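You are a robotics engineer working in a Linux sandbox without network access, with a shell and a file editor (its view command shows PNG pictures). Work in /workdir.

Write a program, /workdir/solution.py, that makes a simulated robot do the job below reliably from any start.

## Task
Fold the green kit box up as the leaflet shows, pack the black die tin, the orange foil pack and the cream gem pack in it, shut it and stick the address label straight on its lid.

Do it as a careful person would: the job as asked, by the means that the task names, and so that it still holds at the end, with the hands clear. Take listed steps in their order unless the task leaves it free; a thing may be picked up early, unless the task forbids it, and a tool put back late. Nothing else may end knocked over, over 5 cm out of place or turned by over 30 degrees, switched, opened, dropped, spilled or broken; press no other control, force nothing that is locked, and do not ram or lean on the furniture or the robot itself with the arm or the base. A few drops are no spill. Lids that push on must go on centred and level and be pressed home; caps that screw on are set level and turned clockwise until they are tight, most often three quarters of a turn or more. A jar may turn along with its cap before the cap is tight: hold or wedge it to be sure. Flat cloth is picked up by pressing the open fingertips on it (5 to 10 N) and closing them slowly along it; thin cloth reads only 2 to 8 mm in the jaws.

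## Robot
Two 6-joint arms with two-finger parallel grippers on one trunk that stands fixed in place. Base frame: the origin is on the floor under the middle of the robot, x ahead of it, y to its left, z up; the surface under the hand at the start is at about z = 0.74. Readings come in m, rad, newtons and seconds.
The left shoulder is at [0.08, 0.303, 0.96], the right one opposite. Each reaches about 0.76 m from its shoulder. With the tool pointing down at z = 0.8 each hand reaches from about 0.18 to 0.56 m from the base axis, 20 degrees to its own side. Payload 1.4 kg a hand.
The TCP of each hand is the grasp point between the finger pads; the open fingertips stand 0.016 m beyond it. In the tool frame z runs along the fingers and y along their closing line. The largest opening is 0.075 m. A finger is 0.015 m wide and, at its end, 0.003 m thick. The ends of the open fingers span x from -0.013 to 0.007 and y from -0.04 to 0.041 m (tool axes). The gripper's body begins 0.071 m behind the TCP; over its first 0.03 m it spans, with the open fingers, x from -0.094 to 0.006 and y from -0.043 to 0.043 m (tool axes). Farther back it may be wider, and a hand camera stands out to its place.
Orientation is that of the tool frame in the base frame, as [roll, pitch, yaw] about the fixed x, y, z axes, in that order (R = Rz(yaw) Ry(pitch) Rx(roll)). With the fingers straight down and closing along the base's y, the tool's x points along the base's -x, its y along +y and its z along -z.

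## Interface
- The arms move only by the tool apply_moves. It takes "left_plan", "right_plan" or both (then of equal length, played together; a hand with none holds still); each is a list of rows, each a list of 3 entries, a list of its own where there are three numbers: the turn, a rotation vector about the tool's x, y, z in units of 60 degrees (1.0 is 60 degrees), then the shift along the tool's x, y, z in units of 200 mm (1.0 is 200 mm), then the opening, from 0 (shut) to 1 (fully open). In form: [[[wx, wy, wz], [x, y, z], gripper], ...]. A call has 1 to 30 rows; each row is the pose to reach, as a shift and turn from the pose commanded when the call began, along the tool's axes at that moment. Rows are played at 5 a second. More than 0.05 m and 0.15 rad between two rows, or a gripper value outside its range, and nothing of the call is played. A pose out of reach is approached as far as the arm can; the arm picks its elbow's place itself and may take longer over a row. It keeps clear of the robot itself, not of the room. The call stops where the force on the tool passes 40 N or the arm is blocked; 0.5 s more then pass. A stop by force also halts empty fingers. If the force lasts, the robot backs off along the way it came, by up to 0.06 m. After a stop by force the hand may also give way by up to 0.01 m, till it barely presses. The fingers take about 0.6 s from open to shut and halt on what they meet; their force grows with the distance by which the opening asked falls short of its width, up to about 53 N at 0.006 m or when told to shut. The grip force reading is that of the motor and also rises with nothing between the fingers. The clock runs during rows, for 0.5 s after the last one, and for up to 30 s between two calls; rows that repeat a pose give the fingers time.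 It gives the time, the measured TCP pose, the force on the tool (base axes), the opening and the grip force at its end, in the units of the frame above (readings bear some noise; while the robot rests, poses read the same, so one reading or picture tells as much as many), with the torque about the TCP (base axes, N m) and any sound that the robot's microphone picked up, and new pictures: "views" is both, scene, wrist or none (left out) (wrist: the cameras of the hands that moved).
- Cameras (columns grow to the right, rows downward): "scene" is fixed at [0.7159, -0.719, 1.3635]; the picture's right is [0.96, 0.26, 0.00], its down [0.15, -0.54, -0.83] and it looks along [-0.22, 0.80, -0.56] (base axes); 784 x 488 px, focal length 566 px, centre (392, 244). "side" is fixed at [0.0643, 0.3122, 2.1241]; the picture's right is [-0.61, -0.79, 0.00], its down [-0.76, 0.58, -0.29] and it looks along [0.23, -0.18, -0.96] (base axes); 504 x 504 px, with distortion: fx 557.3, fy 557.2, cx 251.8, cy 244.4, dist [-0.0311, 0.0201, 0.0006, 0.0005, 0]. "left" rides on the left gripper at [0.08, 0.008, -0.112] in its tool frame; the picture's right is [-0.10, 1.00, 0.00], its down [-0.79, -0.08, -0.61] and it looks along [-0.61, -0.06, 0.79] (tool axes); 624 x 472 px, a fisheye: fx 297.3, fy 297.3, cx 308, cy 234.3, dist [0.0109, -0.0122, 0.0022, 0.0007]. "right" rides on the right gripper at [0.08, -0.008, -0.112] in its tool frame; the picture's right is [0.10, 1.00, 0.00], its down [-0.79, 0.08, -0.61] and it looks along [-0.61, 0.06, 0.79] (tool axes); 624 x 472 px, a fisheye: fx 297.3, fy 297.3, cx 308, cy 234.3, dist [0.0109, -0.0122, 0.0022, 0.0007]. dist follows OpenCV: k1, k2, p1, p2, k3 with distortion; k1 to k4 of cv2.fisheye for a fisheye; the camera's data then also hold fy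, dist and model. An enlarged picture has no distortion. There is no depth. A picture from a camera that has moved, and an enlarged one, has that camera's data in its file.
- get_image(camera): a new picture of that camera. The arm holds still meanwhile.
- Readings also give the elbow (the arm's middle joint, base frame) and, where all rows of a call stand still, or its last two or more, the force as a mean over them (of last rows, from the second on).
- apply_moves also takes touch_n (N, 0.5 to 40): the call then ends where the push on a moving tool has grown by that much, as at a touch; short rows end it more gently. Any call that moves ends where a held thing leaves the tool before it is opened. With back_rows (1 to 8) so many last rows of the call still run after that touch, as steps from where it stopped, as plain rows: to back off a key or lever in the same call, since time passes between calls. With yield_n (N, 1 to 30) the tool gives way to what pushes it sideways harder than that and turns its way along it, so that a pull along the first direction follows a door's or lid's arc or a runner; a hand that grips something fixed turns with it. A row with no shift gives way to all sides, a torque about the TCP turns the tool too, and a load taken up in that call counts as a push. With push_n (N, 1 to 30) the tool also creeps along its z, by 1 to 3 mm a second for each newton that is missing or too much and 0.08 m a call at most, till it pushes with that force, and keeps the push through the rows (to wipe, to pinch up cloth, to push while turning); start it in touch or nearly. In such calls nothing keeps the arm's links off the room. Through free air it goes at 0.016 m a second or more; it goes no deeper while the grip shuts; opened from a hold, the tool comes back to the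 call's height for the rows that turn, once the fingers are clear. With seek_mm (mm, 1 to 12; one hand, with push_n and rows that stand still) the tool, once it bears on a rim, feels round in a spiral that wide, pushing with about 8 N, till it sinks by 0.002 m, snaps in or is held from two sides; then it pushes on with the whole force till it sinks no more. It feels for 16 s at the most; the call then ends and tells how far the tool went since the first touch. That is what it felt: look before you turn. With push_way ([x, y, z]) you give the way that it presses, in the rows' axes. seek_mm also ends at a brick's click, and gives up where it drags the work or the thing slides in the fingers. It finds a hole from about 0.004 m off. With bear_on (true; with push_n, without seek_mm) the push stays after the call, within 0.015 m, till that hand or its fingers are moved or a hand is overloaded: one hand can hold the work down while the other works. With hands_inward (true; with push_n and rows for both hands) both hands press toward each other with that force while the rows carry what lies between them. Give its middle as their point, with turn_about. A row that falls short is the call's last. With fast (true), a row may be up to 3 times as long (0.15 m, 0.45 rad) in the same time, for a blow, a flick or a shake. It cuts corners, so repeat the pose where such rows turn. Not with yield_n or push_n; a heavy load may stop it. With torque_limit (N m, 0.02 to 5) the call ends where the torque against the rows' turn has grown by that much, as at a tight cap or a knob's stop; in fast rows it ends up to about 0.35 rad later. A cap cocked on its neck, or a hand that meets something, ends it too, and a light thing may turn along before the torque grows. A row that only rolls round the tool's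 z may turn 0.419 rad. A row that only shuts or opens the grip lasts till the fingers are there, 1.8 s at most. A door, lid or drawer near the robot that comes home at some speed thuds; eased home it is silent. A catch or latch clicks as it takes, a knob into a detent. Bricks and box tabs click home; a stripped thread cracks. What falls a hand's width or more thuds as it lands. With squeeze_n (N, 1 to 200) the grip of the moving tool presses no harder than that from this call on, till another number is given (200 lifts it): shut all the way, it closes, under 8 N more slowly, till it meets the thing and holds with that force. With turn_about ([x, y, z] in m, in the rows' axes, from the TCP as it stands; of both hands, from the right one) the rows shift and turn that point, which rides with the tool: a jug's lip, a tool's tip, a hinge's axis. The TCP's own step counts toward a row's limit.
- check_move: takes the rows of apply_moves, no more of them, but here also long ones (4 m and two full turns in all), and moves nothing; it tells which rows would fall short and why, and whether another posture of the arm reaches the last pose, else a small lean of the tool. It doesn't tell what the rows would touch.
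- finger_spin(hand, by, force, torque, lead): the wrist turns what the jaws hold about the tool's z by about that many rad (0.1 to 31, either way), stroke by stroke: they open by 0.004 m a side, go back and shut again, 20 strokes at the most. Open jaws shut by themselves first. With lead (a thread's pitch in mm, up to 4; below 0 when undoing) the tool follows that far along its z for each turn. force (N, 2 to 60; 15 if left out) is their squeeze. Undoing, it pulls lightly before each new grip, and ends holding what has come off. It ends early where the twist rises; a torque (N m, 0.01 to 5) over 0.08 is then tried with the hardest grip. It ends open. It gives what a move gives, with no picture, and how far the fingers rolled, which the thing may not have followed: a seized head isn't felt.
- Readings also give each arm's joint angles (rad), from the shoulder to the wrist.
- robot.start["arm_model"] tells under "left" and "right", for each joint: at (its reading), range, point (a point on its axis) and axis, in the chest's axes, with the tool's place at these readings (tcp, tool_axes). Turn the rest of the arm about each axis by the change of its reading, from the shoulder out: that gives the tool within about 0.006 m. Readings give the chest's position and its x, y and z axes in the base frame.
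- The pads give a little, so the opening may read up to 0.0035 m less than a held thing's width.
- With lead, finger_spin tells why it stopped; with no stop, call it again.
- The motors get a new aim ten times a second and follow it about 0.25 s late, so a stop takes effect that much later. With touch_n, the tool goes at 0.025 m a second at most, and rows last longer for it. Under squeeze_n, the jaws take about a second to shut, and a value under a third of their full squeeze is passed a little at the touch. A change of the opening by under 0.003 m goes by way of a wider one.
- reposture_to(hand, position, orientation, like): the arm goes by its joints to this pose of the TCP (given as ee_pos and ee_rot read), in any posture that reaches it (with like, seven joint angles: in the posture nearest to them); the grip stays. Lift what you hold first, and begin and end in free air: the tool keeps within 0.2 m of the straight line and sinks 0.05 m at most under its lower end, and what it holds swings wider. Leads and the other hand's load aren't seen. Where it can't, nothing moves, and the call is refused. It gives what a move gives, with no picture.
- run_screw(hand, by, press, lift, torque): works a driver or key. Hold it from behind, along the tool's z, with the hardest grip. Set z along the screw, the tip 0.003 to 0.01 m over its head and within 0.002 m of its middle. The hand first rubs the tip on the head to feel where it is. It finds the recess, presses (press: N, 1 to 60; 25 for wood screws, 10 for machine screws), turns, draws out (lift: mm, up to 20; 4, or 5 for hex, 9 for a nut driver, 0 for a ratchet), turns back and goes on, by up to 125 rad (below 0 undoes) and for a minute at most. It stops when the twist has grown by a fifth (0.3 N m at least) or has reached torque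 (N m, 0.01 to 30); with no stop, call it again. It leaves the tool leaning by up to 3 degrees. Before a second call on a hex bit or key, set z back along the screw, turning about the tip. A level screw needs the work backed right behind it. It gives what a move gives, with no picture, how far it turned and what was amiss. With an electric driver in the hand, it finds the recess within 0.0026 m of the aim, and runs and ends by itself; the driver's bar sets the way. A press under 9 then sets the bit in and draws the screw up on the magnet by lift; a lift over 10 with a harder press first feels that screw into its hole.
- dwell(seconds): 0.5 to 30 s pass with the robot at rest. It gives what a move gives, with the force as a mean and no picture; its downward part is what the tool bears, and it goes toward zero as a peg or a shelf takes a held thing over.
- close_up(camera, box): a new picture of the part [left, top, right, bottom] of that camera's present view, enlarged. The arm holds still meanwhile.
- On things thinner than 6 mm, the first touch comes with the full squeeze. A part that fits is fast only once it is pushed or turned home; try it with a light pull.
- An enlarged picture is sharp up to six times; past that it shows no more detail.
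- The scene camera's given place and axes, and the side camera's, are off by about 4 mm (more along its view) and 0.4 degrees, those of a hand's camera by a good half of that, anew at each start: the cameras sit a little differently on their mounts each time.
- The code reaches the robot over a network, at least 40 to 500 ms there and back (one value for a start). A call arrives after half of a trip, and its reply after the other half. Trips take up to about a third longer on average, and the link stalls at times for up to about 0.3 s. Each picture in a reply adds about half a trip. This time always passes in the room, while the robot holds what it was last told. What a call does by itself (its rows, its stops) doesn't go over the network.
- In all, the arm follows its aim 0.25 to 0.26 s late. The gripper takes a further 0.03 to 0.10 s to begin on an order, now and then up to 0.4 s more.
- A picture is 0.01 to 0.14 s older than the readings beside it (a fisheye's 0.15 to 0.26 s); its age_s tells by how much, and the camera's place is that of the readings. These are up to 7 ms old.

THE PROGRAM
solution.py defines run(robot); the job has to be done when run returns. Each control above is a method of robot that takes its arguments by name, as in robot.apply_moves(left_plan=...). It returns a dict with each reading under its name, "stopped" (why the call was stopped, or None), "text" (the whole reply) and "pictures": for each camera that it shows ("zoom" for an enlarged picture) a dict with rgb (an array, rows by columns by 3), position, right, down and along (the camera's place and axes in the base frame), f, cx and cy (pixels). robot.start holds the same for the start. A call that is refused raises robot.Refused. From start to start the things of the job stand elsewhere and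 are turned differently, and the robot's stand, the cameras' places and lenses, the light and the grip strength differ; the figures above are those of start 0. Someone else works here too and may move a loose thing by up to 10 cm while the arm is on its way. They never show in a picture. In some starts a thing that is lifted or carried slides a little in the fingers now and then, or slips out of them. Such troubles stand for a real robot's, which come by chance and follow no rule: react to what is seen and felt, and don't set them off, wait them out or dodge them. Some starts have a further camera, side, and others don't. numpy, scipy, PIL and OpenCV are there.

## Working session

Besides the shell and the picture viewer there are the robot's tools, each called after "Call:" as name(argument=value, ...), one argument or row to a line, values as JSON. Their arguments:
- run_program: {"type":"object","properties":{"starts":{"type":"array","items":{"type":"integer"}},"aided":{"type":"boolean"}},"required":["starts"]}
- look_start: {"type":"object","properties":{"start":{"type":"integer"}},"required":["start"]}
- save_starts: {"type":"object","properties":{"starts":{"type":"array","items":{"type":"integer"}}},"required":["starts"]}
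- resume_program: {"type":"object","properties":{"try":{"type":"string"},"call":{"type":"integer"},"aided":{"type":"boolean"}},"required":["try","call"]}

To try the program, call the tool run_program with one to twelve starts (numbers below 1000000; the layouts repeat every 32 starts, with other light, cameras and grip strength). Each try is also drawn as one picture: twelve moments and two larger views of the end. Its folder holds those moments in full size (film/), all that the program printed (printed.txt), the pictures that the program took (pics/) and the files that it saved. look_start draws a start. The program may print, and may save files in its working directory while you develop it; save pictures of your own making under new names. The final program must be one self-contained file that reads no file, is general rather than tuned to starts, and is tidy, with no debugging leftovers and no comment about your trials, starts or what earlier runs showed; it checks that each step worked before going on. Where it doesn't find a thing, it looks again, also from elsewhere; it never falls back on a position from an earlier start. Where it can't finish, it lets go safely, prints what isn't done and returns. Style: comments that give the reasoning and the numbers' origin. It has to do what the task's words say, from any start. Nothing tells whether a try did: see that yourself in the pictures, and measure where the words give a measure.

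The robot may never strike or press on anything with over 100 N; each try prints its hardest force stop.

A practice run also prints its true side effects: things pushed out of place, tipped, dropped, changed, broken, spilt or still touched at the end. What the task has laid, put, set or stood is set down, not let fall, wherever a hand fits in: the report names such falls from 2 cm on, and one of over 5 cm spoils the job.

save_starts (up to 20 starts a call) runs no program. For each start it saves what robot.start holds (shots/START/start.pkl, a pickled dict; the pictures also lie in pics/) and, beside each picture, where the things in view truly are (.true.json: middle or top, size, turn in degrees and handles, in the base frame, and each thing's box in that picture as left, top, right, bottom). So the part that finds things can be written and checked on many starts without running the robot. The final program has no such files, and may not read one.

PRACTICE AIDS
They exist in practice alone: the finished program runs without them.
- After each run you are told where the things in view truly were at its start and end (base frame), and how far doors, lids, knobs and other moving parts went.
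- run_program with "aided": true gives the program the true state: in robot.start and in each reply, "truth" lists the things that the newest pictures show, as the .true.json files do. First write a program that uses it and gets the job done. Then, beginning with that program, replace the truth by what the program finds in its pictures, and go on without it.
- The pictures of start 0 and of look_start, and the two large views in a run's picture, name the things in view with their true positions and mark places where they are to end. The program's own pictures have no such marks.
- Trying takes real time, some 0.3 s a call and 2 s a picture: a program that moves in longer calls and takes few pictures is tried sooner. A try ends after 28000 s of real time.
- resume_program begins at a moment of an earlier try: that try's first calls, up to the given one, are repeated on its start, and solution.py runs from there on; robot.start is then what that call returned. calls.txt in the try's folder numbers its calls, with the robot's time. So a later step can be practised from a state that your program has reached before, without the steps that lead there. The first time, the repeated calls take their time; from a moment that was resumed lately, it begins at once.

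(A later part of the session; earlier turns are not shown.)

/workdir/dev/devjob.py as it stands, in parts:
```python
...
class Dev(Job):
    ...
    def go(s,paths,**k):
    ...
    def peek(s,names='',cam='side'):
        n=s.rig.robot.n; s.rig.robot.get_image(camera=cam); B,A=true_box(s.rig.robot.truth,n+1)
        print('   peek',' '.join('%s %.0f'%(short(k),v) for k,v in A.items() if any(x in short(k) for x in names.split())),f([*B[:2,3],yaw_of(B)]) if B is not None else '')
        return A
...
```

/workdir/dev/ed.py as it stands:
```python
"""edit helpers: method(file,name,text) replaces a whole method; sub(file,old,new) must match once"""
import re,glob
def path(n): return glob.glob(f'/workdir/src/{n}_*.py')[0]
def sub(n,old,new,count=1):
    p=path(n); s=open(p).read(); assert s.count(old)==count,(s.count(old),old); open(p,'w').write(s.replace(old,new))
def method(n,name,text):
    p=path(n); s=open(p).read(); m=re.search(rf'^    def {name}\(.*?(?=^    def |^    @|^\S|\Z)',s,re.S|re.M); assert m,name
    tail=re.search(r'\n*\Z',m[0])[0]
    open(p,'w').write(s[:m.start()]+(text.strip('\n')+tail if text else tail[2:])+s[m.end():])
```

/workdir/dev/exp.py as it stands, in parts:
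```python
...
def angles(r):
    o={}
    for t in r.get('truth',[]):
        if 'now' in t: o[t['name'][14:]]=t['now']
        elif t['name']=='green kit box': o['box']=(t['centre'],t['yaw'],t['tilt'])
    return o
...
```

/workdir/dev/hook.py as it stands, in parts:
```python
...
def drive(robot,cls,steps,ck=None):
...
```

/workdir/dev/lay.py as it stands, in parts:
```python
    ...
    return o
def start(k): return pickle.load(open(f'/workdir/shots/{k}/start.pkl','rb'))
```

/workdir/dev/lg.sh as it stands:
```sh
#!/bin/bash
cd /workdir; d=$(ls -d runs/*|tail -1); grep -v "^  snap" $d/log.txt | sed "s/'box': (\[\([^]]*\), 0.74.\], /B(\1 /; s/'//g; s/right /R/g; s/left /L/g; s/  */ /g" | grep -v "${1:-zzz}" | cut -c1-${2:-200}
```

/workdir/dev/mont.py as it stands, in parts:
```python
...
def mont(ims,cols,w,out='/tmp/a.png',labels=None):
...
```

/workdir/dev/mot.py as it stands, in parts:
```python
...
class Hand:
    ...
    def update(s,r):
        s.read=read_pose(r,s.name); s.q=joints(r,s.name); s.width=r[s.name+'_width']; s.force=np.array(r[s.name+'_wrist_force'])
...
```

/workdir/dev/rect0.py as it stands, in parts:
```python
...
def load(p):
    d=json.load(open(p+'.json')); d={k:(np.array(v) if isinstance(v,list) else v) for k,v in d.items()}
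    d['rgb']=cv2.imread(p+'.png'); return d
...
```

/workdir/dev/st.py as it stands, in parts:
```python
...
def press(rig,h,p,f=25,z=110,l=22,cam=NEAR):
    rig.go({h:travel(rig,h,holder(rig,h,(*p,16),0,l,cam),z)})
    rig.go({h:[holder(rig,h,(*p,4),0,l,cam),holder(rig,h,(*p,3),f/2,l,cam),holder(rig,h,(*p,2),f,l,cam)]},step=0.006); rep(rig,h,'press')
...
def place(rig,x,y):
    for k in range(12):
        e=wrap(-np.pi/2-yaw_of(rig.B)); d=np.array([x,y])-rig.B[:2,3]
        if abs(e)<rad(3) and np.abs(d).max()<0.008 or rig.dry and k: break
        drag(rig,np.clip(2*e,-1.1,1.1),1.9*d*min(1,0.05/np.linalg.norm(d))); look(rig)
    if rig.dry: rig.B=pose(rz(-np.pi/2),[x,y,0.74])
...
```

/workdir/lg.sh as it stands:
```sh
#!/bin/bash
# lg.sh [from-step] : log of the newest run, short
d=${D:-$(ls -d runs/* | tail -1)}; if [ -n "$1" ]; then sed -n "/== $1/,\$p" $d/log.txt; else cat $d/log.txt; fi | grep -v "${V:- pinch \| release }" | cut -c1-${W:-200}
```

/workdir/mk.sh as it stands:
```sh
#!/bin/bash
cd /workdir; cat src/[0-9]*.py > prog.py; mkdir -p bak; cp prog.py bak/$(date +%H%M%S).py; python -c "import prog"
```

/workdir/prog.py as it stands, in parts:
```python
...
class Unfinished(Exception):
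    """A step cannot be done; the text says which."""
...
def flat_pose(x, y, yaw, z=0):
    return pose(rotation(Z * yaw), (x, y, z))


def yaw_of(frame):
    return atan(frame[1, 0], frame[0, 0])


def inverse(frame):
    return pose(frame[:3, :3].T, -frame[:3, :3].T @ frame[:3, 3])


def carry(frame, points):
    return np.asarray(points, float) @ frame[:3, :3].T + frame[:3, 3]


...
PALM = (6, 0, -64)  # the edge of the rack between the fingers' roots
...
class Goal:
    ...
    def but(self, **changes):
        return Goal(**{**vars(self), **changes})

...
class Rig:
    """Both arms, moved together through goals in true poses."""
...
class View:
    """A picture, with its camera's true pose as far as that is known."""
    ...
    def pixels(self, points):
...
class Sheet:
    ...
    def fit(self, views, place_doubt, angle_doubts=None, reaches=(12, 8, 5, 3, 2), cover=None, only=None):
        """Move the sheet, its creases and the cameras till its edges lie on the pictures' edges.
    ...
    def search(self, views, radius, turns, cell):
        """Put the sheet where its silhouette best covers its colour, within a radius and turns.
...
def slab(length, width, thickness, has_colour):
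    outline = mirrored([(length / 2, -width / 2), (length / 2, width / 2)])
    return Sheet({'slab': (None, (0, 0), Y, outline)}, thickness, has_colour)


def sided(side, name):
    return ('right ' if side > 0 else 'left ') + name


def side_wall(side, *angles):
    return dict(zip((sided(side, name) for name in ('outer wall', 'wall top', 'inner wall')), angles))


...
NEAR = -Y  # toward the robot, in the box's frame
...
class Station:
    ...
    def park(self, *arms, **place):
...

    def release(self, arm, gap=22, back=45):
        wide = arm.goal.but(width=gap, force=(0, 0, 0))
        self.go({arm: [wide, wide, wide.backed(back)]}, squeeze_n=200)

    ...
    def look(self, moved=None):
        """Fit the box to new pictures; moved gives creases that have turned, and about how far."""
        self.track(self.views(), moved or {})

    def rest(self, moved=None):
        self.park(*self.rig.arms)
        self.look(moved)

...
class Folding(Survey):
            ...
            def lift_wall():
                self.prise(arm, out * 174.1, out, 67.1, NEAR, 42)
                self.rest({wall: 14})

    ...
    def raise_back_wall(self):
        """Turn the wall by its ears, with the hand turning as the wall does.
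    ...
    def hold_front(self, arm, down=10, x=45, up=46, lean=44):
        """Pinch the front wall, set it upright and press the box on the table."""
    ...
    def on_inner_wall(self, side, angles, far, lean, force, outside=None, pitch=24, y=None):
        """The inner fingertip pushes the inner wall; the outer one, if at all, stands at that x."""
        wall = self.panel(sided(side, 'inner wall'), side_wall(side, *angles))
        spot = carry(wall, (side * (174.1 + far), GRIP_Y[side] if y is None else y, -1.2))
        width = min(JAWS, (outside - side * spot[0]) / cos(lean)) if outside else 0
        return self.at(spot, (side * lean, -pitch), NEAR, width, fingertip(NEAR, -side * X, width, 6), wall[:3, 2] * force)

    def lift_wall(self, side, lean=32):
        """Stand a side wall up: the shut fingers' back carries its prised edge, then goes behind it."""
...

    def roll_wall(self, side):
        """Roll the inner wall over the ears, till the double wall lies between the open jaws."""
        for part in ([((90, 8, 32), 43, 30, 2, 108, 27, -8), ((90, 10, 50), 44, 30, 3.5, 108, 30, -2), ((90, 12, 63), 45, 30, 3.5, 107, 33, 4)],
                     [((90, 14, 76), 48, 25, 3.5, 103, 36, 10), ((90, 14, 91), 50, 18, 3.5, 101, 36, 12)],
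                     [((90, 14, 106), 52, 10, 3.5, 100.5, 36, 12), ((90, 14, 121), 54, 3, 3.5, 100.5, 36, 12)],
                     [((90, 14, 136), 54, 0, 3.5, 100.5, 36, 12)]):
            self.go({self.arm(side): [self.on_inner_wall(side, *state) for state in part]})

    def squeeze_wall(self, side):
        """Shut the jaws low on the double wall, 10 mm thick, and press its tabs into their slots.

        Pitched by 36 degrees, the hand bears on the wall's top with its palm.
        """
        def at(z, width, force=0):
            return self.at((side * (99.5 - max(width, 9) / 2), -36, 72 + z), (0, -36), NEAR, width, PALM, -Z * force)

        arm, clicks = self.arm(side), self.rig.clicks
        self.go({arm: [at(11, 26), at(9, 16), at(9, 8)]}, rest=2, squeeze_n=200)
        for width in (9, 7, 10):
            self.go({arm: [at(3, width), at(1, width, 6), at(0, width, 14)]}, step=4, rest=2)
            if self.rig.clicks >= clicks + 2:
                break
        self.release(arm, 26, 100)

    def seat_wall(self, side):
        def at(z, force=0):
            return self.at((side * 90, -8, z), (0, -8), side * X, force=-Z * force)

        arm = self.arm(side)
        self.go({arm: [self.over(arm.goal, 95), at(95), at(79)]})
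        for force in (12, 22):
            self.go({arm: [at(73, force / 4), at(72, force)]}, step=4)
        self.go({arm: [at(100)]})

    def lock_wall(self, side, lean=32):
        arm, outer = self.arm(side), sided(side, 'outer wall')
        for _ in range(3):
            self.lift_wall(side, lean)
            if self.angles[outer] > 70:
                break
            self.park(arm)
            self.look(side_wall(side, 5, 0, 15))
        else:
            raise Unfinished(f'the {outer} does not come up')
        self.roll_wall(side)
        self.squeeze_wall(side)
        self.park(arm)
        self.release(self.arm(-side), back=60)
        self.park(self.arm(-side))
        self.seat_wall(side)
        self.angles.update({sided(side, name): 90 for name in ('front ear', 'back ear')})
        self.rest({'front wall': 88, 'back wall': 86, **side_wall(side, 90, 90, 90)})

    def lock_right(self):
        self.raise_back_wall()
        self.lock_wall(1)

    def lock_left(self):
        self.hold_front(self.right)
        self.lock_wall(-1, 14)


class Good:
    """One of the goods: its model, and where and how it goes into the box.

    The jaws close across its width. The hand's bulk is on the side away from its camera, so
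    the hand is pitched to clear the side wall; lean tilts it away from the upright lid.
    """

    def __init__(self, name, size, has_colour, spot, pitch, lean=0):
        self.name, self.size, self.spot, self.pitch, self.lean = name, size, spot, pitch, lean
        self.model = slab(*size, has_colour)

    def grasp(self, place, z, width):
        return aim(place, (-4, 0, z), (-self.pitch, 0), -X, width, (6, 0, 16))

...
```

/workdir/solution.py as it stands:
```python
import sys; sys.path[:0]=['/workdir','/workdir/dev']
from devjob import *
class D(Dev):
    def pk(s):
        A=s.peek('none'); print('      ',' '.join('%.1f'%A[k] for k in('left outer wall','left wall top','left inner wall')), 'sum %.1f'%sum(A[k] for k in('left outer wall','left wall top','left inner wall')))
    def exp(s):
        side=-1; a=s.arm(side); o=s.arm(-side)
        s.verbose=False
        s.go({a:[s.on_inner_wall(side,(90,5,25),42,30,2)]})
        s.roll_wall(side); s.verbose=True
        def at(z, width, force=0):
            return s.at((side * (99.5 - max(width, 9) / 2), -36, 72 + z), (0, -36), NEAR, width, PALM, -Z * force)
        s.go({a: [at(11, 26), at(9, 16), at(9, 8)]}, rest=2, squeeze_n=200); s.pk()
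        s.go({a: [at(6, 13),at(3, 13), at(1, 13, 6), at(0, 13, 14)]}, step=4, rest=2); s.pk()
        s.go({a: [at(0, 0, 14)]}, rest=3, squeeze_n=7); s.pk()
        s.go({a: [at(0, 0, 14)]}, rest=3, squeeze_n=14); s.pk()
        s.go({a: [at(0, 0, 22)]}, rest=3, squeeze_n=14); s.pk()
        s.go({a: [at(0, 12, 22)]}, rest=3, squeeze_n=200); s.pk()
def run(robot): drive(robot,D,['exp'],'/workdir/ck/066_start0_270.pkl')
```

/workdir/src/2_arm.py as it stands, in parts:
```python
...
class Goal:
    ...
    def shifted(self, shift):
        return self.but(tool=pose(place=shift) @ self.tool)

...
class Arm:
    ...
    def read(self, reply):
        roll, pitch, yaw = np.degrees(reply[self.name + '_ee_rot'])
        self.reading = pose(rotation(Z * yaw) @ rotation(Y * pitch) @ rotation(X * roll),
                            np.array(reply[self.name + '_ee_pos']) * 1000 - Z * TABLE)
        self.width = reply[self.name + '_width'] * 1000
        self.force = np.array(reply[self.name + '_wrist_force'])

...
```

Call:
resume_program(
  try="066_start0",
  call=270,
  aided=true,
)

```text
start 0: the program ran to its end; ended at 447 s after 17 calls; force stops 0; side effects: kit box front is still touched; kit box left side is still touched; kit box left inner is still touched; kit box left roll is still touched; picture: runs/072_start0/film.png
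truly, at the start (base frame, m): green kit box middle [0.503, 0.025, 0.741], turned 60.0 degrees; black die tin middle [0.539, 0.431, 0.757], turned -96.0 degrees; green kit box inside top [0.5, 0.027, 0.743], turned 60.0 degrees; orange foil pack middle [0.446, 0.447, 0.758], turned -100.0 degrees; cream gem pack middle [0.357, 0.462, 0.757], turned -103.0 degrees; address label middle [0.499, -0.299, 0.815], turned -83.0 degrees; green kit box right lid wing middle [0.393, 0.217, 0.741], turned to 0.0 degrees (shut 90.0, open 0.0); kit goods board middle [0.446, 0.447, 0.744], turned -100.0 degrees; green kit box tuck flap middle [0.259, 0.164, 0.741], turned to -0.0 degrees (shut 90.0, open 0.0); green kit box right back ear middle [0.482, 0.178, 0.741], turned to 0.0 degrees (shut 90.0, open 0.0); green kit box lid middle [0.338, 0.119, 0.741], turned to 0.0 degrees (shut 90.0, open 0.0); label feeder middle [0.537, -0.294, 0.777], turned -83.0 degrees; green kit box left inner wall middle [0.4, -0.156, 0.741], turned to 0.0 degrees (shut 90.0, open 0.0); green kit box back wall middle [0.419, 0.072, 0.741], turned to -0.0 degrees (shut 90.0, open 0.0); green kit box left wall top middle [0.418, -0.124, 0.741], turned to 0.0 degrees (shut 90.0, open 0.0); green kit box right inner wall middle [0.606, 0.205, 0.741], turned to 0.0 degrees (shut 90.0, open 0.0)
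truly, at the end (base frame, m): green kit box middle [0.39, 0.104, 0.741], turned -93.0 degrees; black die tin middle [0.539, 0.431, 0.757], turned -96.0 degrees; green kit box inside top [0.394, 0.104, 0.743], turned -93.0 degrees; orange foil pack middle [0.446, 0.447, 0.758], turned -100.0 degrees; cream gem pack middle [0.357, 0.462, 0.757], turned -103.0 degrees; address label middle [0.499, -0.299, 0.815], turned -83.0 degrees; green kit box left outer wall middle [0.394, 0.202, 0.776], turned to 90.4 degrees (shut 90.0, open 0.0); green kit box left inner wall middle [0.394, 0.193, 0.779], turned to 106.3 degrees (shut 90.0, open 0.0); green kit box left back ear middle [0.432, 0.197, 0.777], turned to 90.1 degrees (shut 90.0, open 0.0); green kit box left front ear middle [0.36, 0.2, 0.775], turned to 90.0 degrees (shut 90.0, open 0.0); green kit box left wall top middle [0.394, 0.198, 0.812], turned to 69.3 degrees (shut 90.0, open 0.0); green kit box front wall middle [0.328, 0.107, 0.776], turned to 89.8 degrees (shut 90.0, open 0.0); green kit box right wall top middle [0.385, 0.009, 0.811], turned to 83.6 degrees (shut 90.0, open 0.0); green kit box right inner wall middle [0.386, 0.013, 0.777], turned to 95.7 degrees (shut 90.0, open 0.0); green kit box right outer wall middle [0.385, 0.006, 0.776], turned to 89.6 degrees (shut 90.0, open 0.0); green kit box right back ear middle [0.423, 0.007, 0.777], turned to 89.8 degrees (shut 90.0, open 0.0)
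truly, parts that move: green kit box right lid wing turns from 90 (shut) to 0 (open) degrees: 0 at the start, 0 to 0 on the way, 0 at the end; green kit box tuck flap turns from 90 (shut) to 0 (open) degrees: -0 at the start, -0 to -0 on the way, -0 at the end; green kit box right back ear turns from 90 (shut) to 0 (open) degrees: 0 at the start, 0 to 89.9 on the way, 89.8 at the end; green kit box lid turns from 90 (shut) to 0 (open) degrees: 0 at the start, 0 to 0 on the way, 0 at the end; green kit box left inner wall turns from 90 (shut) to 0 (open) degrees: 0 at the start, 0 to 135.7 on the way, 106.3 at the end; green kit box back wall turns from 90 (shut) to 0 (open) degrees: -0 at the start, -0 to 83.7 on the way, 83.7 at the end; green kit box left wall top turns from 90 (shut) to 0 (open) degrees: 0 at the start, 0 to 69.3 on the way, 69.3 at the end; green kit box right inner wall turns from 90 (shut) to 0 (open) degrees: 0 at the start, 0 to 95.7 on the way, 95.7 at the end
```

```bash
cd /workdir && ./lg.sh | grep -v peek
```

```text
  . 276 exp L (-95,-36,81) e(-0.9,2.2,2.6) r2 F(-1,-1,5) w9.2
       90.4 58.2 121.2 sum 269.8
  . 278 exp L (-93,-36,72) e(-1.2,1,1.8) r1 F(-2,-3,14) w13.3
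       90.0 61.7 114.6 sum 266.3
  . 280 exp L (-95,-36,72) e(-1.3,1.5,1) r1 F(-0,-3,17) w9.4
       90.2 65.6 114.2 sum 270.0
  . 282 exp L (-95,-36,72) e(-1.3,1.6,1.2) r1 F(-0,-3,17) w8.8
       90.3 65.6 114.3 sum 270.2
  . 284 exp L (-95,-36,72) e(-0.9,0.3,0.8) r1 F(1,1,21) w9.0
       90.2 66.5 113.5 sum 270.2
  . 286 exp L (-94,-36,72) e(-0.7,1.1,0.2) r1 F(-1,-3,26) w13.8
       90.4 69.3 106.2 sum 265.9
== exp call 287 t 447
```

```bash
cd /workdir && python - <<'E'
s=open('solution.py').read()
a=s.index("        s.go({a: [at(6, 13)"); b=s.index("def run")
s=s[:a]+'''        s.go({a: [at(6, 15),at(3, 15), at(1, 15, 8), at(0, 15, 18),at(0, 15, 25)]}, step=4, rest=2); s.pk()
        s.go({a: [at(0, 0, 25)]}, rest=3, squeeze_n=7); s.pk()
        s.go({a: [at(0, 10.2, 25)]}, rest=3, squeeze_n=200); s.pk()
        s.go({a: [at(0, 11, 25)]}, rest=3); s.pk()
        s.go({a: [at(0, 15, 25)]}, rest=3); s.pk()
        s.go({a: [at(0, 10, 25)]}, rest=3); s.pk()
'''+s[b:]
open('solution.py','w').write(s)
E
```

```text
(no output)
```

Call:
resume_program(
  try="066_start0",
  call=270,
  aided=true,
)

```text
start 0: the program ran to its end; ended at 451 s after 19 calls; force stops 0; side effects: kit box front is still touched; kit box left side is still touched; kit box left inner is still touched; kit box left roll is still touched; picture: runs/073_start0/film.png
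truly, at the start (base frame, m): green kit box middle [0.503, 0.025, 0.741], turned 60.0 degrees; black die tin middle [0.539, 0.431, 0.757], turned -96.0 degrees; green kit box inside top [0.5, 0.027, 0.743], turned 60.0 degrees; orange foil pack middle [0.446, 0.447, 0.758], turned -100.0 degrees; cream gem pack middle [0.357, 0.462, 0.757], turned -103.0 degrees; address label middle [0.499, -0.299, 0.815], turned -83.0 degrees; green kit box right lid wing middle [0.393, 0.217, 0.741], turned to 0.0 degrees (shut 90.0, open 0.0); kit goods board middle [0.446, 0.447, 0.744], turned -100.0 degrees; green kit box tuck flap middle [0.259, 0.164, 0.741], turned to -0.0 degrees (shut 90.0, open 0.0); green kit box right back ear middle [0.482, 0.178, 0.741], turned to 0.0 degrees (shut 90.0, open 0.0); green kit box lid middle [0.338, 0.119, 0.741], turned to 0.0 degrees (shut 90.0, open 0.0); label feeder middle [0.537, -0.294, 0.777], turned -83.0 degrees; green kit box left inner wall middle [0.4, -0.156, 0.741], turned to 0.0 degrees (shut 90.0, open 0.0); green kit box back wall middle [0.419, 0.072, 0.741], turned to -0.0 degrees (shut 90.0, open 0.0); green kit box left wall top middle [0.418, -0.124, 0.741], turned to 0.0 degrees (shut 90.0, open 0.0); green kit box right inner wall middle [0.606, 0.205, 0.741], turned to 0.0 degrees (shut 90.0, open 0.0)
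truly, at the end (base frame, m): green kit box middle [0.39, 0.104, 0.741], turned -93.0 degrees; black die tin middle [0.539, 0.431, 0.757], turned -96.0 degrees; green kit box inside top [0.394, 0.104, 0.743], turned -93.0 degrees; orange foil pack middle [0.446, 0.447, 0.758], turned -100.0 degrees; cream gem pack middle [0.357, 0.462, 0.757], turned -103.0 degrees; address label middle [0.499, -0.299, 0.815], turned -83.0 degrees; green kit box left outer wall middle [0.395, 0.202, 0.776], turned to 90.1 degrees (shut 90.0, open 0.0); green kit box left inner wall middle [0.394, 0.195, 0.777], turned to 94.5 degrees (shut 90.0, open 0.0); green kit box left back ear middle [0.432, 0.197, 0.777], turned to 90.0 degrees (shut 90.0, open 0.0); green kit box left front ear middle [0.36, 0.2, 0.775], turned to 89.7 degrees (shut 90.0, open 0.0); green kit box left wall top middle [0.394, 0.198, 0.811], turned to 85.8 degrees (shut 90.0, open 0.0); green kit box front wall middle [0.328, 0.107, 0.776], turned to 89.8 degrees (shut 90.0, open 0.0); green kit box right wall top middle [0.385, 0.009, 0.811], turned to 83.6 degrees (shut 90.0, open 0.0); green kit box right inner wall middle [0.386, 0.013, 0.777], turned to 95.7 degrees (shut 90.0, open 0.0); green kit box right outer wall middle [0.385, 0.005, 0.776], turned to 89.6 degrees (shut 90.0, open 0.0); green kit box right back ear middle [0.423, 0.007, 0.777], turned to 89.5 degrees (shut 90.0, open 0.0)
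truly, parts that move: green kit box right lid wing turns from 90 (shut) to 0 (open) degrees: 0 at the start, 0 to 0 on the way, 0 at the end; green kit box tuck flap turns from 90 (shut) to 0 (open) degrees: -0 at the start, -0 to -0 on the way, -0 at the end; green kit box right back ear turns from 90 (shut) to 0 (open) degrees: 0 at the start, 0 to 89.9 on the way, 89.5 at the end; green kit box lid turns from 90 (shut) to 0 (open) degrees: 0 at the start, 0 to 0 on the way, 0 at the end; green kit box left inner wall turns from 90 (shut) to 0 (open) degrees: 0 at the start, 0 to 135.6 on the way, 94.5 at the end; green kit box back wall turns from 90 (shut) to 0 (open) degrees: -0 at the start, -0 to 83.7 on the way, 83.7 at the end; green kit box left wall top turns from 90 (shut) to 0 (open) degrees: 0 at the start, 0 to 85.8 on the way, 85.8 at the end; green kit box right inner wall turns from 90 (shut) to 0 (open) degrees: 0 at the start, 0 to 95.7 on the way, 95.7 at the end
```

```bash
cd /workdir && ./lg.sh | grep -v peek
```

```text
  . 276 exp L (-95,-36,81) e(-1.3,1.7,2.3) r1 F(-3,-5,6) w8.3
       90.4 57.4 122.1 sum 269.9
  . 278 exp L (-92,-36,72) e(-1.1,0.1,0) r1 F(-2,-2,26) w14.8
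       90.0 69.8 106.7 sum 266.5
  . 280 exp L (-95,-36,72) e(-0.7,-0.3,-0.5) r1 F(-1,-2,24) w8.8
       90.2 69.8 110.2 sum 270.2
  ! 282 ['heard: click, click']
  . 282 exp L (-94,-36,72) e(-0.7,0.1,-0.8) r1 F(-1,0,20) w10.4
       90.3 81.1 98.7 sum 270.1
  . 284 exp L (-94,-36,72) e(-1,0.1,-0.8) r1 F(-0,1,19) w10.4
       90.3 81.2 98.7 sum 270.2
  . 286 exp L (-92,-36,72) e(-1.1,0.5,-1.3) r1 F(-1,-3,23) w15.5
       89.8 82.9 97.4 sum 270.1
  . 288 exp L (-94,-36,72) e(-0.8,0.2,-1.4) r1 F(-2,-2,19) w9.5
       90.1 85.8 94.5 sum 270.4
== exp call 289 t 451
```

```bash
cd /workdir
python - <<'E'
import sys; sys.path.insert(0,'dev')
from ed import *
sub(4,'''    def release(self, arm,''','''    def press(self, arm, goal, force, give=0, **options):
        """Press down at a goal. Each mm of error in height would add 3 N, so feel for it first."""
        self.go({arm: [goal.shifted(Z * 3), goal.but(force=-Z * min(force, 12))]}, step=4, **options)
        felt = carry(arm.tool, goal.point)[2] - carry(goal.tool, goal.point)[2]
        goal = goal.shifted(Z * (np.clip(felt, -6, 6) - give))
        self.go({arm: [goal.but(force=-Z * (force + 12) / 2), goal.but(force=-Z * force)]}, **options)

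    def release(self, arm,''')
method(5,'roll_wall','''
    def roll_wall(self, side):
        """Roll the inner wall over the ears, till the double wall lies between the open jaws."""
        self.go({self.arm(side): [
            self.on_inner_wall(side, (90, top, inner), far, lean, force, outside, pitch, y)
            for top, inner, far, lean, force, outside, pitch, y in (
                (8, 32, 43, 30, 2, 108, 27, -8), (10, 50, 44, 30, 3.5, 108, 30, -2),
                (12, 63, 45, 30, 3.5, 107, 33, 4), (14, 76, 48, 25, 3.5, 103, 36, 10),
                (14, 91, 50, 18, 3.5, 101, 36, 12), (14, 106, 52, 10, 3.5, 100.5, 36, 12),
                (14, 121, 54, 3, 3.5, 100.5, 36, 12), (14, 136, 54, 0, 3.5, 100.5, 36, 12))]}, step=10)
''')
method(5,'squeeze_wall','''
    def squeeze_wall(self, side):
        """Shut the jaws low on the double wall and press its tabs home; tells if they clicked.

        Pitched by 36 degrees, the hand bears on the wall's top with its palm. The tabs are over
        their slots only while the jaws are 10 to 11 mm apart, so these ease slowly through that.
        """
        def at(z, width):
            return self.at((side * (99.5 - max(width, 10) / 2), -36, 72 + z), (0, -36), NEAR, width, PALM)

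        arm, clicks = self.arm(side), self.rig.clicks
        self.go({arm: [at(11, 26), at(9, 16), at(9, 8), at(9, 8), at(9, 8), at(7, 15)]}, squeeze_n=200)
        for force in (25, 28, 30):
            self.press(arm, at(1, 15), force, 1)
            self.go({arm: [arm.goal.but(width=6.5)]}, rest=1)
            self.go({arm: [arm.goal.but(width=width) for width in np.r_[8.5:12:0.25, 15, 15, 15, 15]]})
            if self.rig.clicks >= clicks + 2:
                break
        self.release(arm, 26, 100)
        return self.rig.clicks > clicks
''')
method(5,'seat_wall','')
method(5,'lock_wall','''
    def lock_wall(self, side, lean=32):
        arm, outer = self.arm(side), sided(side, 'outer wall')
        for _ in range(3):
            self.lift_wall(side, lean)
            if self.angles[outer] > 70:
                break
            self.park(arm)
            self.look(side_wall(side, 5, 0, 15))
        else:
            raise Unfinished(f'the {outer} does not come up')
        self.roll_wall(side)
        if not self.squeeze_wall(side):
            raise Unfinished(f'the tabs of the {outer} do not click home')
        self.park(arm)
        self.angles.update({sided(side, name): 90 for name in ('front ear', 'back ear')},
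                           **side_wall(side, 90, 85, 95))
''')
method(5,'lock_right','''
    def lock_right(self):
        self.raise_back_wall()
        self.lock_wall(1)
        self.release(self.left, back=60)
        self.rest({'front wall': 88, 'back wall': 85})
''')
method(5,'lock_left','''
    def lock_left(self):
        self.hold_front(self.right)
        self.lock_wall(-1)
        self.slide_box()

    def slide_box(self):
        """The tray needs less room than the blank: draw it to the middle, by its held front wall."""
        self.look()
        here = self.box.place
        there = flat_pose(self.target[0], np.clip(10, self.target[1] - 130, self.target[1] + 130), -90)
        hold = self.right.goal.but(tool=self.right.tool, force=(0, 0, 0))
        self.go({self.right: [hold, hold.but(tool=there @ inverse(here) @ hold.tool)]}, step=15)
        self.box.place = self.right.tool @ inverse(hold.tool) @ here
        self.box.place = flat_pose(*self.box.place[:2, 3], yaw_of(self.box.place))
        self.release(self.right)
        self.rest()
''')
E
./mk.sh && cat > solution.py <<'E'
import sys; sys.path[:0]=['/workdir','/workdir/dev']
from devjob import *
class D(Dev):
    def go(s,paths,**k):
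        n=sys._getframe(1).f_code.co_name; k['_frame']=sys._getframe(1)
        super().go(paths,**k)
        if n in('roll_wall','squeeze_wall'):
            x='R' if s.right in paths else 'L'; s.peek(f'{x}outer {x}walltop {x}inner back')
    def exp(s):
        a=s.right
        s.go({a:[s.on_inner_wall(1,(90,5,25),42,30,2)]})
        s.roll_wall(1); print(s.squeeze_wall(1)); s.park(a)
        s.angles.update({sided(1, name): 90 for name in ('front ear', 'back ear')},**side_wall(1, 90, 85, 95))
        s.release(s.left, back=60)
        s.rest({'front wall': 88, 'back wall': 85})
def run(robot): drive(robot,D,['exp','lock_left'],'/workdir/ck/065_start0_227.pkl')
E
```

```text
(no output)
```

Call:
resume_program(
  try="065_start0",
  call=227,
  aided=true,
)

```text
start 0: the program ran to its end; ended at 459 s after 57 calls; force stops 0; side effects: none; picture: runs/074_start0/film.png
truly, at the start (base frame, m): green kit box middle [0.503, 0.025, 0.741], turned 60.0 degrees; black die tin middle [0.539, 0.431, 0.757], turned -96.0 degrees; green kit box inside top [0.5, 0.027, 0.743], turned 60.0 degrees; orange foil pack middle [0.446, 0.447, 0.758], turned -100.0 degrees; cream gem pack middle [0.357, 0.462, 0.757], turned -103.0 degrees; address label middle [0.499, -0.299, 0.815], turned -83.0 degrees; green kit box right lid wing middle [0.393, 0.217, 0.741], turned to 0.0 degrees (shut 90.0, open 0.0); kit goods board middle [0.446, 0.447, 0.744], turned -100.0 degrees; green kit box tuck flap middle [0.259, 0.164, 0.741], turned to -0.0 degrees (shut 90.0, open 0.0); green kit box right back ear middle [0.482, 0.178, 0.741], turned to 0.0 degrees (shut 90.0, open 0.0); green kit box lid middle [0.338, 0.119, 0.741], turned to 0.0 degrees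 (shut 90.0, open 0.0); label feeder middle [0.537, -0.294, 0.777], turned -83.0 degrees; green kit box left inner wall middle [0.4, -0.156, 0.741], turned to 0.0 degrees (shut 90.0, open 0.0); green kit box back wall middle [0.419, 0.072, 0.741], turned to -0.0 degrees (shut 90.0, open 0.0); green kit box left wall top middle [0.418, -0.124, 0.741], turned to 0.0 degrees (shut 90.0, open 0.0); green kit box right inner wall middle [0.606, 0.205, 0.741], turned to 0.0 degrees (shut 90.0, open 0.0)
truly, at the end (base frame, m): green kit box middle [0.387, 0.027, 0.741], turned -88.0 degrees; black die tin middle [0.539, 0.431, 0.757], turned -96.0 degrees; green kit box inside top [0.391, 0.027, 0.743], turned -88.0 degrees; orange foil pack middle [0.446, 0.447, 0.758], turned -100.0 degrees; cream gem pack middle [0.357, 0.462, 0.757], turned -103.0 degrees; address label middle [0.499, -0.299, 0.815], turned -83.0 degrees; green kit box left wall top middle [0.384, 0.122, 0.811], turned to 85.8 degrees (shut 90.0, open 0.0); green kit box right wall top middle [0.39, -0.069, 0.811], turned to 85.8 degrees (shut 90.0, open 0.0); green kit box right lid wing middle [0.466, -0.084, 0.87], turned to 0.4 degrees (shut 90.0, open 0.0); green kit box left lid wing middle [0.458, 0.142, 0.87], turned to 0.5 degrees (shut 90.0, open 0.0); green kit box left outer wall middle [0.384, 0.125, 0.776], turned to 89.6 degrees (shut 90.0, open 0.0); green kit box right outer wall middle [0.39, -0.072, 0.776], turned to 89.6 degrees (shut 90.0, open 0.0); green kit box left inner wall middle [0.384, 0.118, 0.777], turned to 93.6 degrees (shut 90.0, open 0.0); green kit box right inner wall middle [0.39, -0.065, 0.777], turned to 93.6 degrees (shut 90.0, open 0.0); green kit box left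 back ear middle [0.422, 0.123, 0.777], turned to 89.6 degrees (shut 90.0, open 0.0); green kit box right back ear middle [0.428, -0.067, 0.777], turned to 89.7 degrees (shut 90.0, open 0.0)
truly, parts that move: green kit box right lid wing turns from 90 (shut) to 0 (open) degrees: 0 at the start, 0 to 0.4 on the way, 0.4 at the end; green kit box tuck flap turns from 90 (shut) to 0 (open) degrees: -0 at the start, -0 to -0 on the way, -0 at the end; green kit box right back ear turns from 90 (shut) to 0 (open) degrees: 0 at the start, 0 to 90 on the way, 89.7 at the end; green kit box lid turns from 90 (shut) to 0 (open) degrees: 0 at the start, 0 to 0 on the way, -0 at the end; green kit box left inner wall turns from 90 (shut) to 0 (open) degrees: 0 at the start, 0 to 136.6 on the way, 93.6 at the end; green kit box back wall turns from 90 (shut) to 0 (open) degrees: -0 at the start, -0 to 87.1 on the way, 84 at the end; green kit box left wall top turns from 90 (shut) to 0 (open) degrees: 0 at the start, -1.3 to 85.8 on the way, 85.8 at the end; green kit box right inner wall turns from 90 (shut) to 0 (open) degrees: 0 at the start, 0 to 138.3 on the way, 93.6 at the end
```

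```bash
cd /workdir && ./lg.sh
```

```text
  . 228 exp R (79,-12,115) e(-0.2,-1.6,-1.4) r1 F(3,-1,-1) w0.0
  . 229 roll_wall R (67,12,32) e(3.3,-0,0.3) r1 F(2,-2,2) w33.2
   peek Rbackear 90 Lbackear 92 Router 90 Rwalltop 13 Rinner 138 back 87 (388,103,-92)
  . 231 squeeze_wall R (92,-36,79) e(-1,2.4,2.4) r1 F(2,-2,3) w15.1
   peek Rbackear 90 Lbackear 92 Router 90 Rwalltop 49 Rinner 123 back 87 (389,103,-92)
  . 233 press R (92,-36,73) e(-0.2,0.3,0.9) r0 F(-2,1,15) w15.1
  . 234 press R (92,-36,73) e(1.1,-0.6,-1.5) r0 F(-0,-3,24) w15.0
  . 235 squeeze_wall R (92,-36,73) e(3.4,-0.8,-2.2) r1 F(-0,-1,24) w8.5
   peek Rbackear 90 Lbackear 92 Router 90 Rwalltop 65 Rinner 115 back 87 (389,103,-92)
  ! 237 ['heard: click, click']
  . 237 squeeze_wall R (92,-36,73) e(1.5,-0.5,-3.9) r1 F(-0,-2,19) w15.0
   peek Rbackear 90 Lbackear 92 Router 90 Rwalltop 86 Rinner 94 back 87 (389,103,-92)
True
 look 245 0.72 1286 (388,89,-93) err (-1.2,14,-0.8) front 85/85 back 84/? Lbackear 86/?
== exp call 245 t 404
  . 248 hold_front R (45,-62,47) e(1.3,0.1,-2) r1 F(-1,-0,10) w2.6
 look 251 0.77 1131 (387,88,-93) err (-1.9,15,-2.4) front 90/89
  . 252 lift_wall L (-249,-16,24) e(-1.2,-0.3,2) r1 F(-1,0,2) w0.0
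  . 253 lift_wall L (-240,-16,16) e(-5.1,-0.8,0.8) r1 F(-11,1,7) w0.0
  . 254 lift_wall L (-85,-16,117) e(4.7,-1.9,1.5) r1 F(0,4,1) w0.0
 look 257 0.74 1070 (387,86,-93) err (-1.5,16,-3.4) Lfrontear 85/89 Louter 79/81 Lwalltop 16/10 Linner 34/35
  . 258 roll_wall L (-67,12,32) e(-3.3,-1.1,-1) r1 F(2,1,3) w33.2
   peek Linner 136 Lwalltop 12 Louter 90 back 84 Lbackear 90 (391,102,-92)
  . 260 squeeze_wall L (-92,-36,79) e(-0.1,2.2,0.9) r1 F(-2,-2,3) w15.3
   peek Linner 122 Lwalltop 51 Louter 90 Rbackear 90 Lbackear 90 back 84 (391,101,-92)
  . 262 press L (-92,-36,73) e(-0.8,0.5,1.2) r1 F(-2,-2,14) w15.1
  . 263 press L (-92,-36,73) e(-1.6,-0.3,-0.9) r1 F(1,-4,25) w15.1
  . 264 squeeze_wall L (-92,-36,73) e(-3.3,-0.5,-1.3) r1 F(-2,-5,24) w8.8
   peek Linner 113 Lwalltop 67 Louter 90 Rbackear 90 Lbackear 90 back 84 (391,101,-92)
  . 266 squeeze_wall L (-92,-36,73) e(-1.3,-0.1,-0.8) r0 F(-1,-1,22) w15.6
   peek Linner 109 Lwalltop 70 Louter 90 Rbackear 90 Lbackear 90 back 84 (391,101,-92)
  . 268 press L (-92,-36,73) e(-0.5,0.3,0.6) r1 F(1,0,11) w15.5
  . 269 press L (-92,-36,73) e(-1,-1.2,-1.8) r1 F(-3,-3,26) w14.6
  . 270 squeeze_wall L (-92,-36,73) e(-2.5,-0.9,-1.3) r1 F(-5,-3,25) w9.0
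   peek Linner 110 Lwalltop 70 Louter 90 Rbackear 90 Lbackear 90 back 84 (391,101,-92)
  ! 272 ['heard: click, click']
  . 272 squeeze_wall L (-92,-36,73) e(-0.7,-1.1,-2.4) r1 F(1,1,21) w15.1
   peek Linner 95 Lwalltop 86 Louter 90 Rbackear 90 Lbackear 90 back 84 (391,101,-92)
 look 278 0.78 1153 (388,86,-94) err (-1.8,15,-3.0) Lfrontear 87/90
  . 279 slide_box R (125,-58,46) e(-2.7,0.9,1.6) r0 F(-3,3,1) w2.6
 look 284 0.72 1226 (383,11,-90) err (-1.7,16,-4.8) 
== lock_left call 284 t 458
```

```bash
cd /workdir && ls shots | tr '\n' ' '; sed -n 280,325p src/3_see.py; cat dev/mont.py; python - <<'E'
import json,glob
for k in range(20):
    T={}
    for f in glob.glob(f'shots/{k}/pics/*.true.json'):
        d=json.load(open(f))
        for t in (d if isinstance(d,list) else d.get('things',d)): T[t['name']]=t
    o=''
    for n in('kit goods board','black die tin','orange foil pack','cream gem pack','address label'):
        t=T.get(n)
        if t: o+=' | %d,%d,%d'%(t['centre'][0]*1000,t['centre'][1]*1000,t['yaw'])
    print(k,o,[n for n in T if 'kit' not in n and n.split()[-1] not in('tin','pack','label','feeder')])
E
```

```text
0 1 10 11 12 13 14 15 16 17 18 19 2 3 4 5 6 7 8 9             self.place, score = twist(np.r_[Z * turn, 0, 0, 0], centre) @ start, 0
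            for view, evidence in zip(views, maps):
                shape = np.zeros((2 * half + 1,) * 2, np.uint8)
                for frame, outline in zip(self.frames(), self.outlines):
                    corners = carry(frame, [(*p, z) for p in outline for z in (0, self.thickness)])
                    height = view.eye[2] - centre[2]
                    stretch = height / np.maximum(view.eye[2] - corners[:, 2:], height / 3)
                    cells = ((view.eye + (corners - view.eye) * stretch - centre) / cell + half)[:, 1::-1]
                    cv2.fillConvexPoly(shape, cv2.convexHull(np.round(cells).astype(np.int32)), 1)
                ring = cv2.dilate(shape, np.ones((9, 9), np.uint8)) - shape
                pattern = shape / (2. * shape.sum()) - ring / (2. * ring.sum())
                score = score + cv2.matchTemplate(evidence, pattern.astype(np.float32), cv2.TM_CCORR)
            _, top, _, (column, row) = cv2.minMaxLoc(score)
            if top > best[0]:
                best = (top, pose(place=(steps[row + half], steps[column + half], 0)) @ self.place)
        self.place = best[1]
        return best[0] / len(views)


def mirrored(half):
    return half + [(-x, y) for x, y in half[::-1]]


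def slab(length, width, thickness, has_colour):
    outline = mirrored([(length / 2, -width / 2), (length / 2, width / 2)])
    return Sheet({'slab': (None, (0, 0), Y, outline)}, thickness, has_colour)


def sided(side, name):
    return ('right ' if side > 0 else 'left ') + name


def side_wall(side, *angles):
    return dict(zip((sided(side, name) for name in ('outer wall', 'wall top', 'inner wall')), angles))


def kit_box():
    """The blank, measured from enlarged pictures of it. Its card is 3 mm thick."""
    panels = {
        'floor': (None, (0, 0), Y, mirrored([(98.4, -61.5), (98.4, 61.5)])),
        'front wall': ('floor', (0, -61.5), -Y, mirrored(
            [(0.1, -120.4), (7.4, -123.5), (10.5, -130.9), (95, -130.9), (95, -61.5)])),
        'back wall': ('floor', (0, 61.5), Y, mirrored([(95, 61.5), (95, 128.5), (88, 130.5)])),
        'lid': ('back wall', (0, 130.5), Y, mirrored([(86.8, 130.5), (86.8, 250.2)])),
        'flap': ('lid', (0, 250.2), Y, mirrored(
            [(82.1, 250.2), (82.2, 292.1), (78.6, 302.5), (71.4, 308.8), (62.7, 312)]))}
import sys, cv2, numpy as np
def mont(ims,cols,w,out='/tmp/a.png',labels=None):
    ims=[cv2.imread(i) if isinstance(i,str) else i for i in ims]
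    ims=[cv2.resize(i,(w,int(i.shape[0]*w/i.shape[1])),interpolation=cv2.INTER_AREA if i.shape[1]>w else cv2.INTER_CUBIC) for i in ims]
    if labels:
        for i,l in zip(ims,labels): cv2.putText(i,str(l),(4,16),0,0.55,(0,255,255),2)
    h=max(i.shape[0] for i in ims); rows=(len(ims)+cols-1)//cols
    W=np.zeros((rows*h,cols*w,3),np.uint8)
    for k,i in enumerate(ims): W[k//cols*h:k//cols*h+i.shape[0],k%cols*w:(k%cols+1)*w]=i
    cv2.imwrite(out,W)
if __name__=='__main__':
    fs=sys.argv[3:]
    mont(fs,int(sys.argv[1]),int(sys.argv[2]),labels=[f.split('/')[-1][:-4] for f in fs])
0  | 446,447,-100 | 539,431,-96 | 446,447,-100 | 357,462,-103 | 499,-299,-83 []
1  | 422,463,-104 | 514,440,-100 | 422,463,-104 | 335,485,-108 | 410,-299,-96 []
2  | 471,256,-145 | 421,337,-148 | 374,414,-152 | 477,-446,-55 []
3  | 378,305,-77 | 471,326,-73 | 378,305,-77 | 290,285,-81 | 404,-398,-91 []
4  | 432,344,25 | 392,430,28 | 432,344,25 | 469,262,21 | 384,-495,-75 []
5  | 411,351,-87 | 506,355,-84 | 411,351,-87 | 321,347,-91 | 447,-397,-86 []
6  | 374,364,-112 | 462,328,-108 | 374,364,-112 | 291,398,-116 | 337,-424,-112 []
7  | 482,470,5 | 474,564,8 | 482,470,5 | 489,380,1 | 383,-275,-114 []
8  | 435,324,-3 | 440,419,1 | 435,324,-3 | 430,234,-7 | 437,-481,-91 []
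9  | 325,429,2 | 322,524,5 | 325,429,2 | 328,339,-2 | 374,-312,-90 []
10  | 379,480,61 | 295,526,65 | 379,480,61 | 458,437,58 | 450,-319,-74 []
11  | 473,474,-36 | 412,401,-40 | 354,332,-44 | 385,-381,-106 []
12  | 431,437,-65 | 517,478,-61 | 431,437,-65 | 349,399,-68 | 452,-346,-87 []
13  | 343,438,77 | 251,459,81 | 343,438,77 | 431,418,74 | 356,-331,-76 []
14  | 378,389,80 | 284,405,84 | 378,389,80 | 467,374,77 | 439,-326,-68 []
15  | 505,379,103 | 413,359,106 | 505,379,103 | 593,399,99 | 494,-371,-112 []
16  | 388,548,53 | 313,606,56 | 388,548,53 | 460,493,49 | 340,-242,-125 []
17  | 473,554,-5 | 459,460,-8 | 445,371,-12 | 386,-330,-73 []
18  | 394,421,-151 | 440,338,-147 | 394,421,-151 | 351,500,-155 | 382,-333,-58 []
19  | 357,341,88 | 451,332,85 | 541,323,81 | 406,-434,-101 []
```

```bash
cd /workdir && cat > dev/v_goods.py <<'E'
import sys; sys.path[:0]=['/workdir','/workdir/dev']
from hook import *; from mont import mont
class R: pass
ims=[]
for k in map(int,sys.argv[1:]):
    r=R(); r.start=pickle.load(open(f'shots/{k}/start.pkl','rb')); rig=Rig(r); v=View(r.start['pictures']['left'],rig,rig.left)
    im=v.lens['rgb'].copy(); cl=im.copy()//2; o=''; pts=[]
    for size,fn,c in(((95,52,16),is_tin,(0,0,255)),((110,34,18),is_foil,(255,0,0)),((44,60,16),is_gem,(255,255,0))):
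        cl[fn(v.image)]=c
        m=slab(*size,fn); m.place=flat_pose(420,400,0,9); t=time.time(); sc=m.search([v],280,range(0,180,10),4); v.doubt=np.repeat([3,15],3)*0.01
        sh,n,_=m.fit([v],np.array([4,4,8,8,8,10.])); o+=' | %.2f %.2f %d z%.0f'%(sc,sh,n,m.place[2,3])
        for z in(0,size[2]):
            P=np.array(v.pixels(carry(m.place,np.c_[m.outlines[0],[z]*4]))).T; cv2.polylines(im,[np.round(P*16).astype(np.int32)],True,c,1,cv2.LINE_AA,4); pts.append(P)
    c=np.vstack(pts).mean(0).astype(int); a,b=np.clip(c[0]-130,0,624-260),np.clip(c[1]-120,0,472-240)
    ims.append(np.hstack([im[b:b+240,a:a+260],cl[b:b+240,a:a+260]])[...,::-1].copy()); print(k,o,round(time.time()-t,2))
mont(ims,3,520,labels=sys.argv[1:])
E
python dev/v_goods.py 0 1 3 4 5 6 7 8 9 10 12 13
```

```text
0  | 0.30 0.61 17 z7 | 0.60 0.68 30 z12 | 0.77 0.95 38 z5 0.02
1  | 0.51 0.33 19 z16 | 0.36 0.28 10 z10 | 0.68 0.52 17 z5 0.02
3  | 0.32 0.86 24 z3 | 0.58 0.60 31 z13 | 0.73 0.97 39 z7 0.02
4  | 0.73 0.72 42 z5 | 0.64 0.98 55 z4 | 0.47 0.71 17 z7 0.02
5  | 0.32 0.85 23 z6 | 0.64 0.65 32 z7 | 0.77 1.00 40 z-2 0.02
6  | 0.44 0.57 20 z9 | 0.66 0.68 38 z4 | 0.74 0.70 28 z14 0.02
7  | 0.57 0.17 10 z12 | 0.55 0.79 44 z7 | 0.63 0.62 18 z5 0.02
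8  | 0.70 0.76 44 z6 | 0.43 0.34 14 z6 | 0.65 0.80 32 z11 0.02
9  | 0.77 0.62 36 z11 | 0.72 1.00 56 z11 | 0.80 0.80 32 z13 0.02
10  | 0.60 0.62 36 z10 | 0.43 0.55 24 z11 | 0.60 0.38 14 z5 0.02
12  | 0.58 0.60 33 z7 | 0.38 0.33 9 z6 | 0.60 0.47 19 z7 0.02
13  | 0.77 1.00 58 z10 | 0.68 0.98 55 z8 | 0.49 0.59 13 z9 0.02
```

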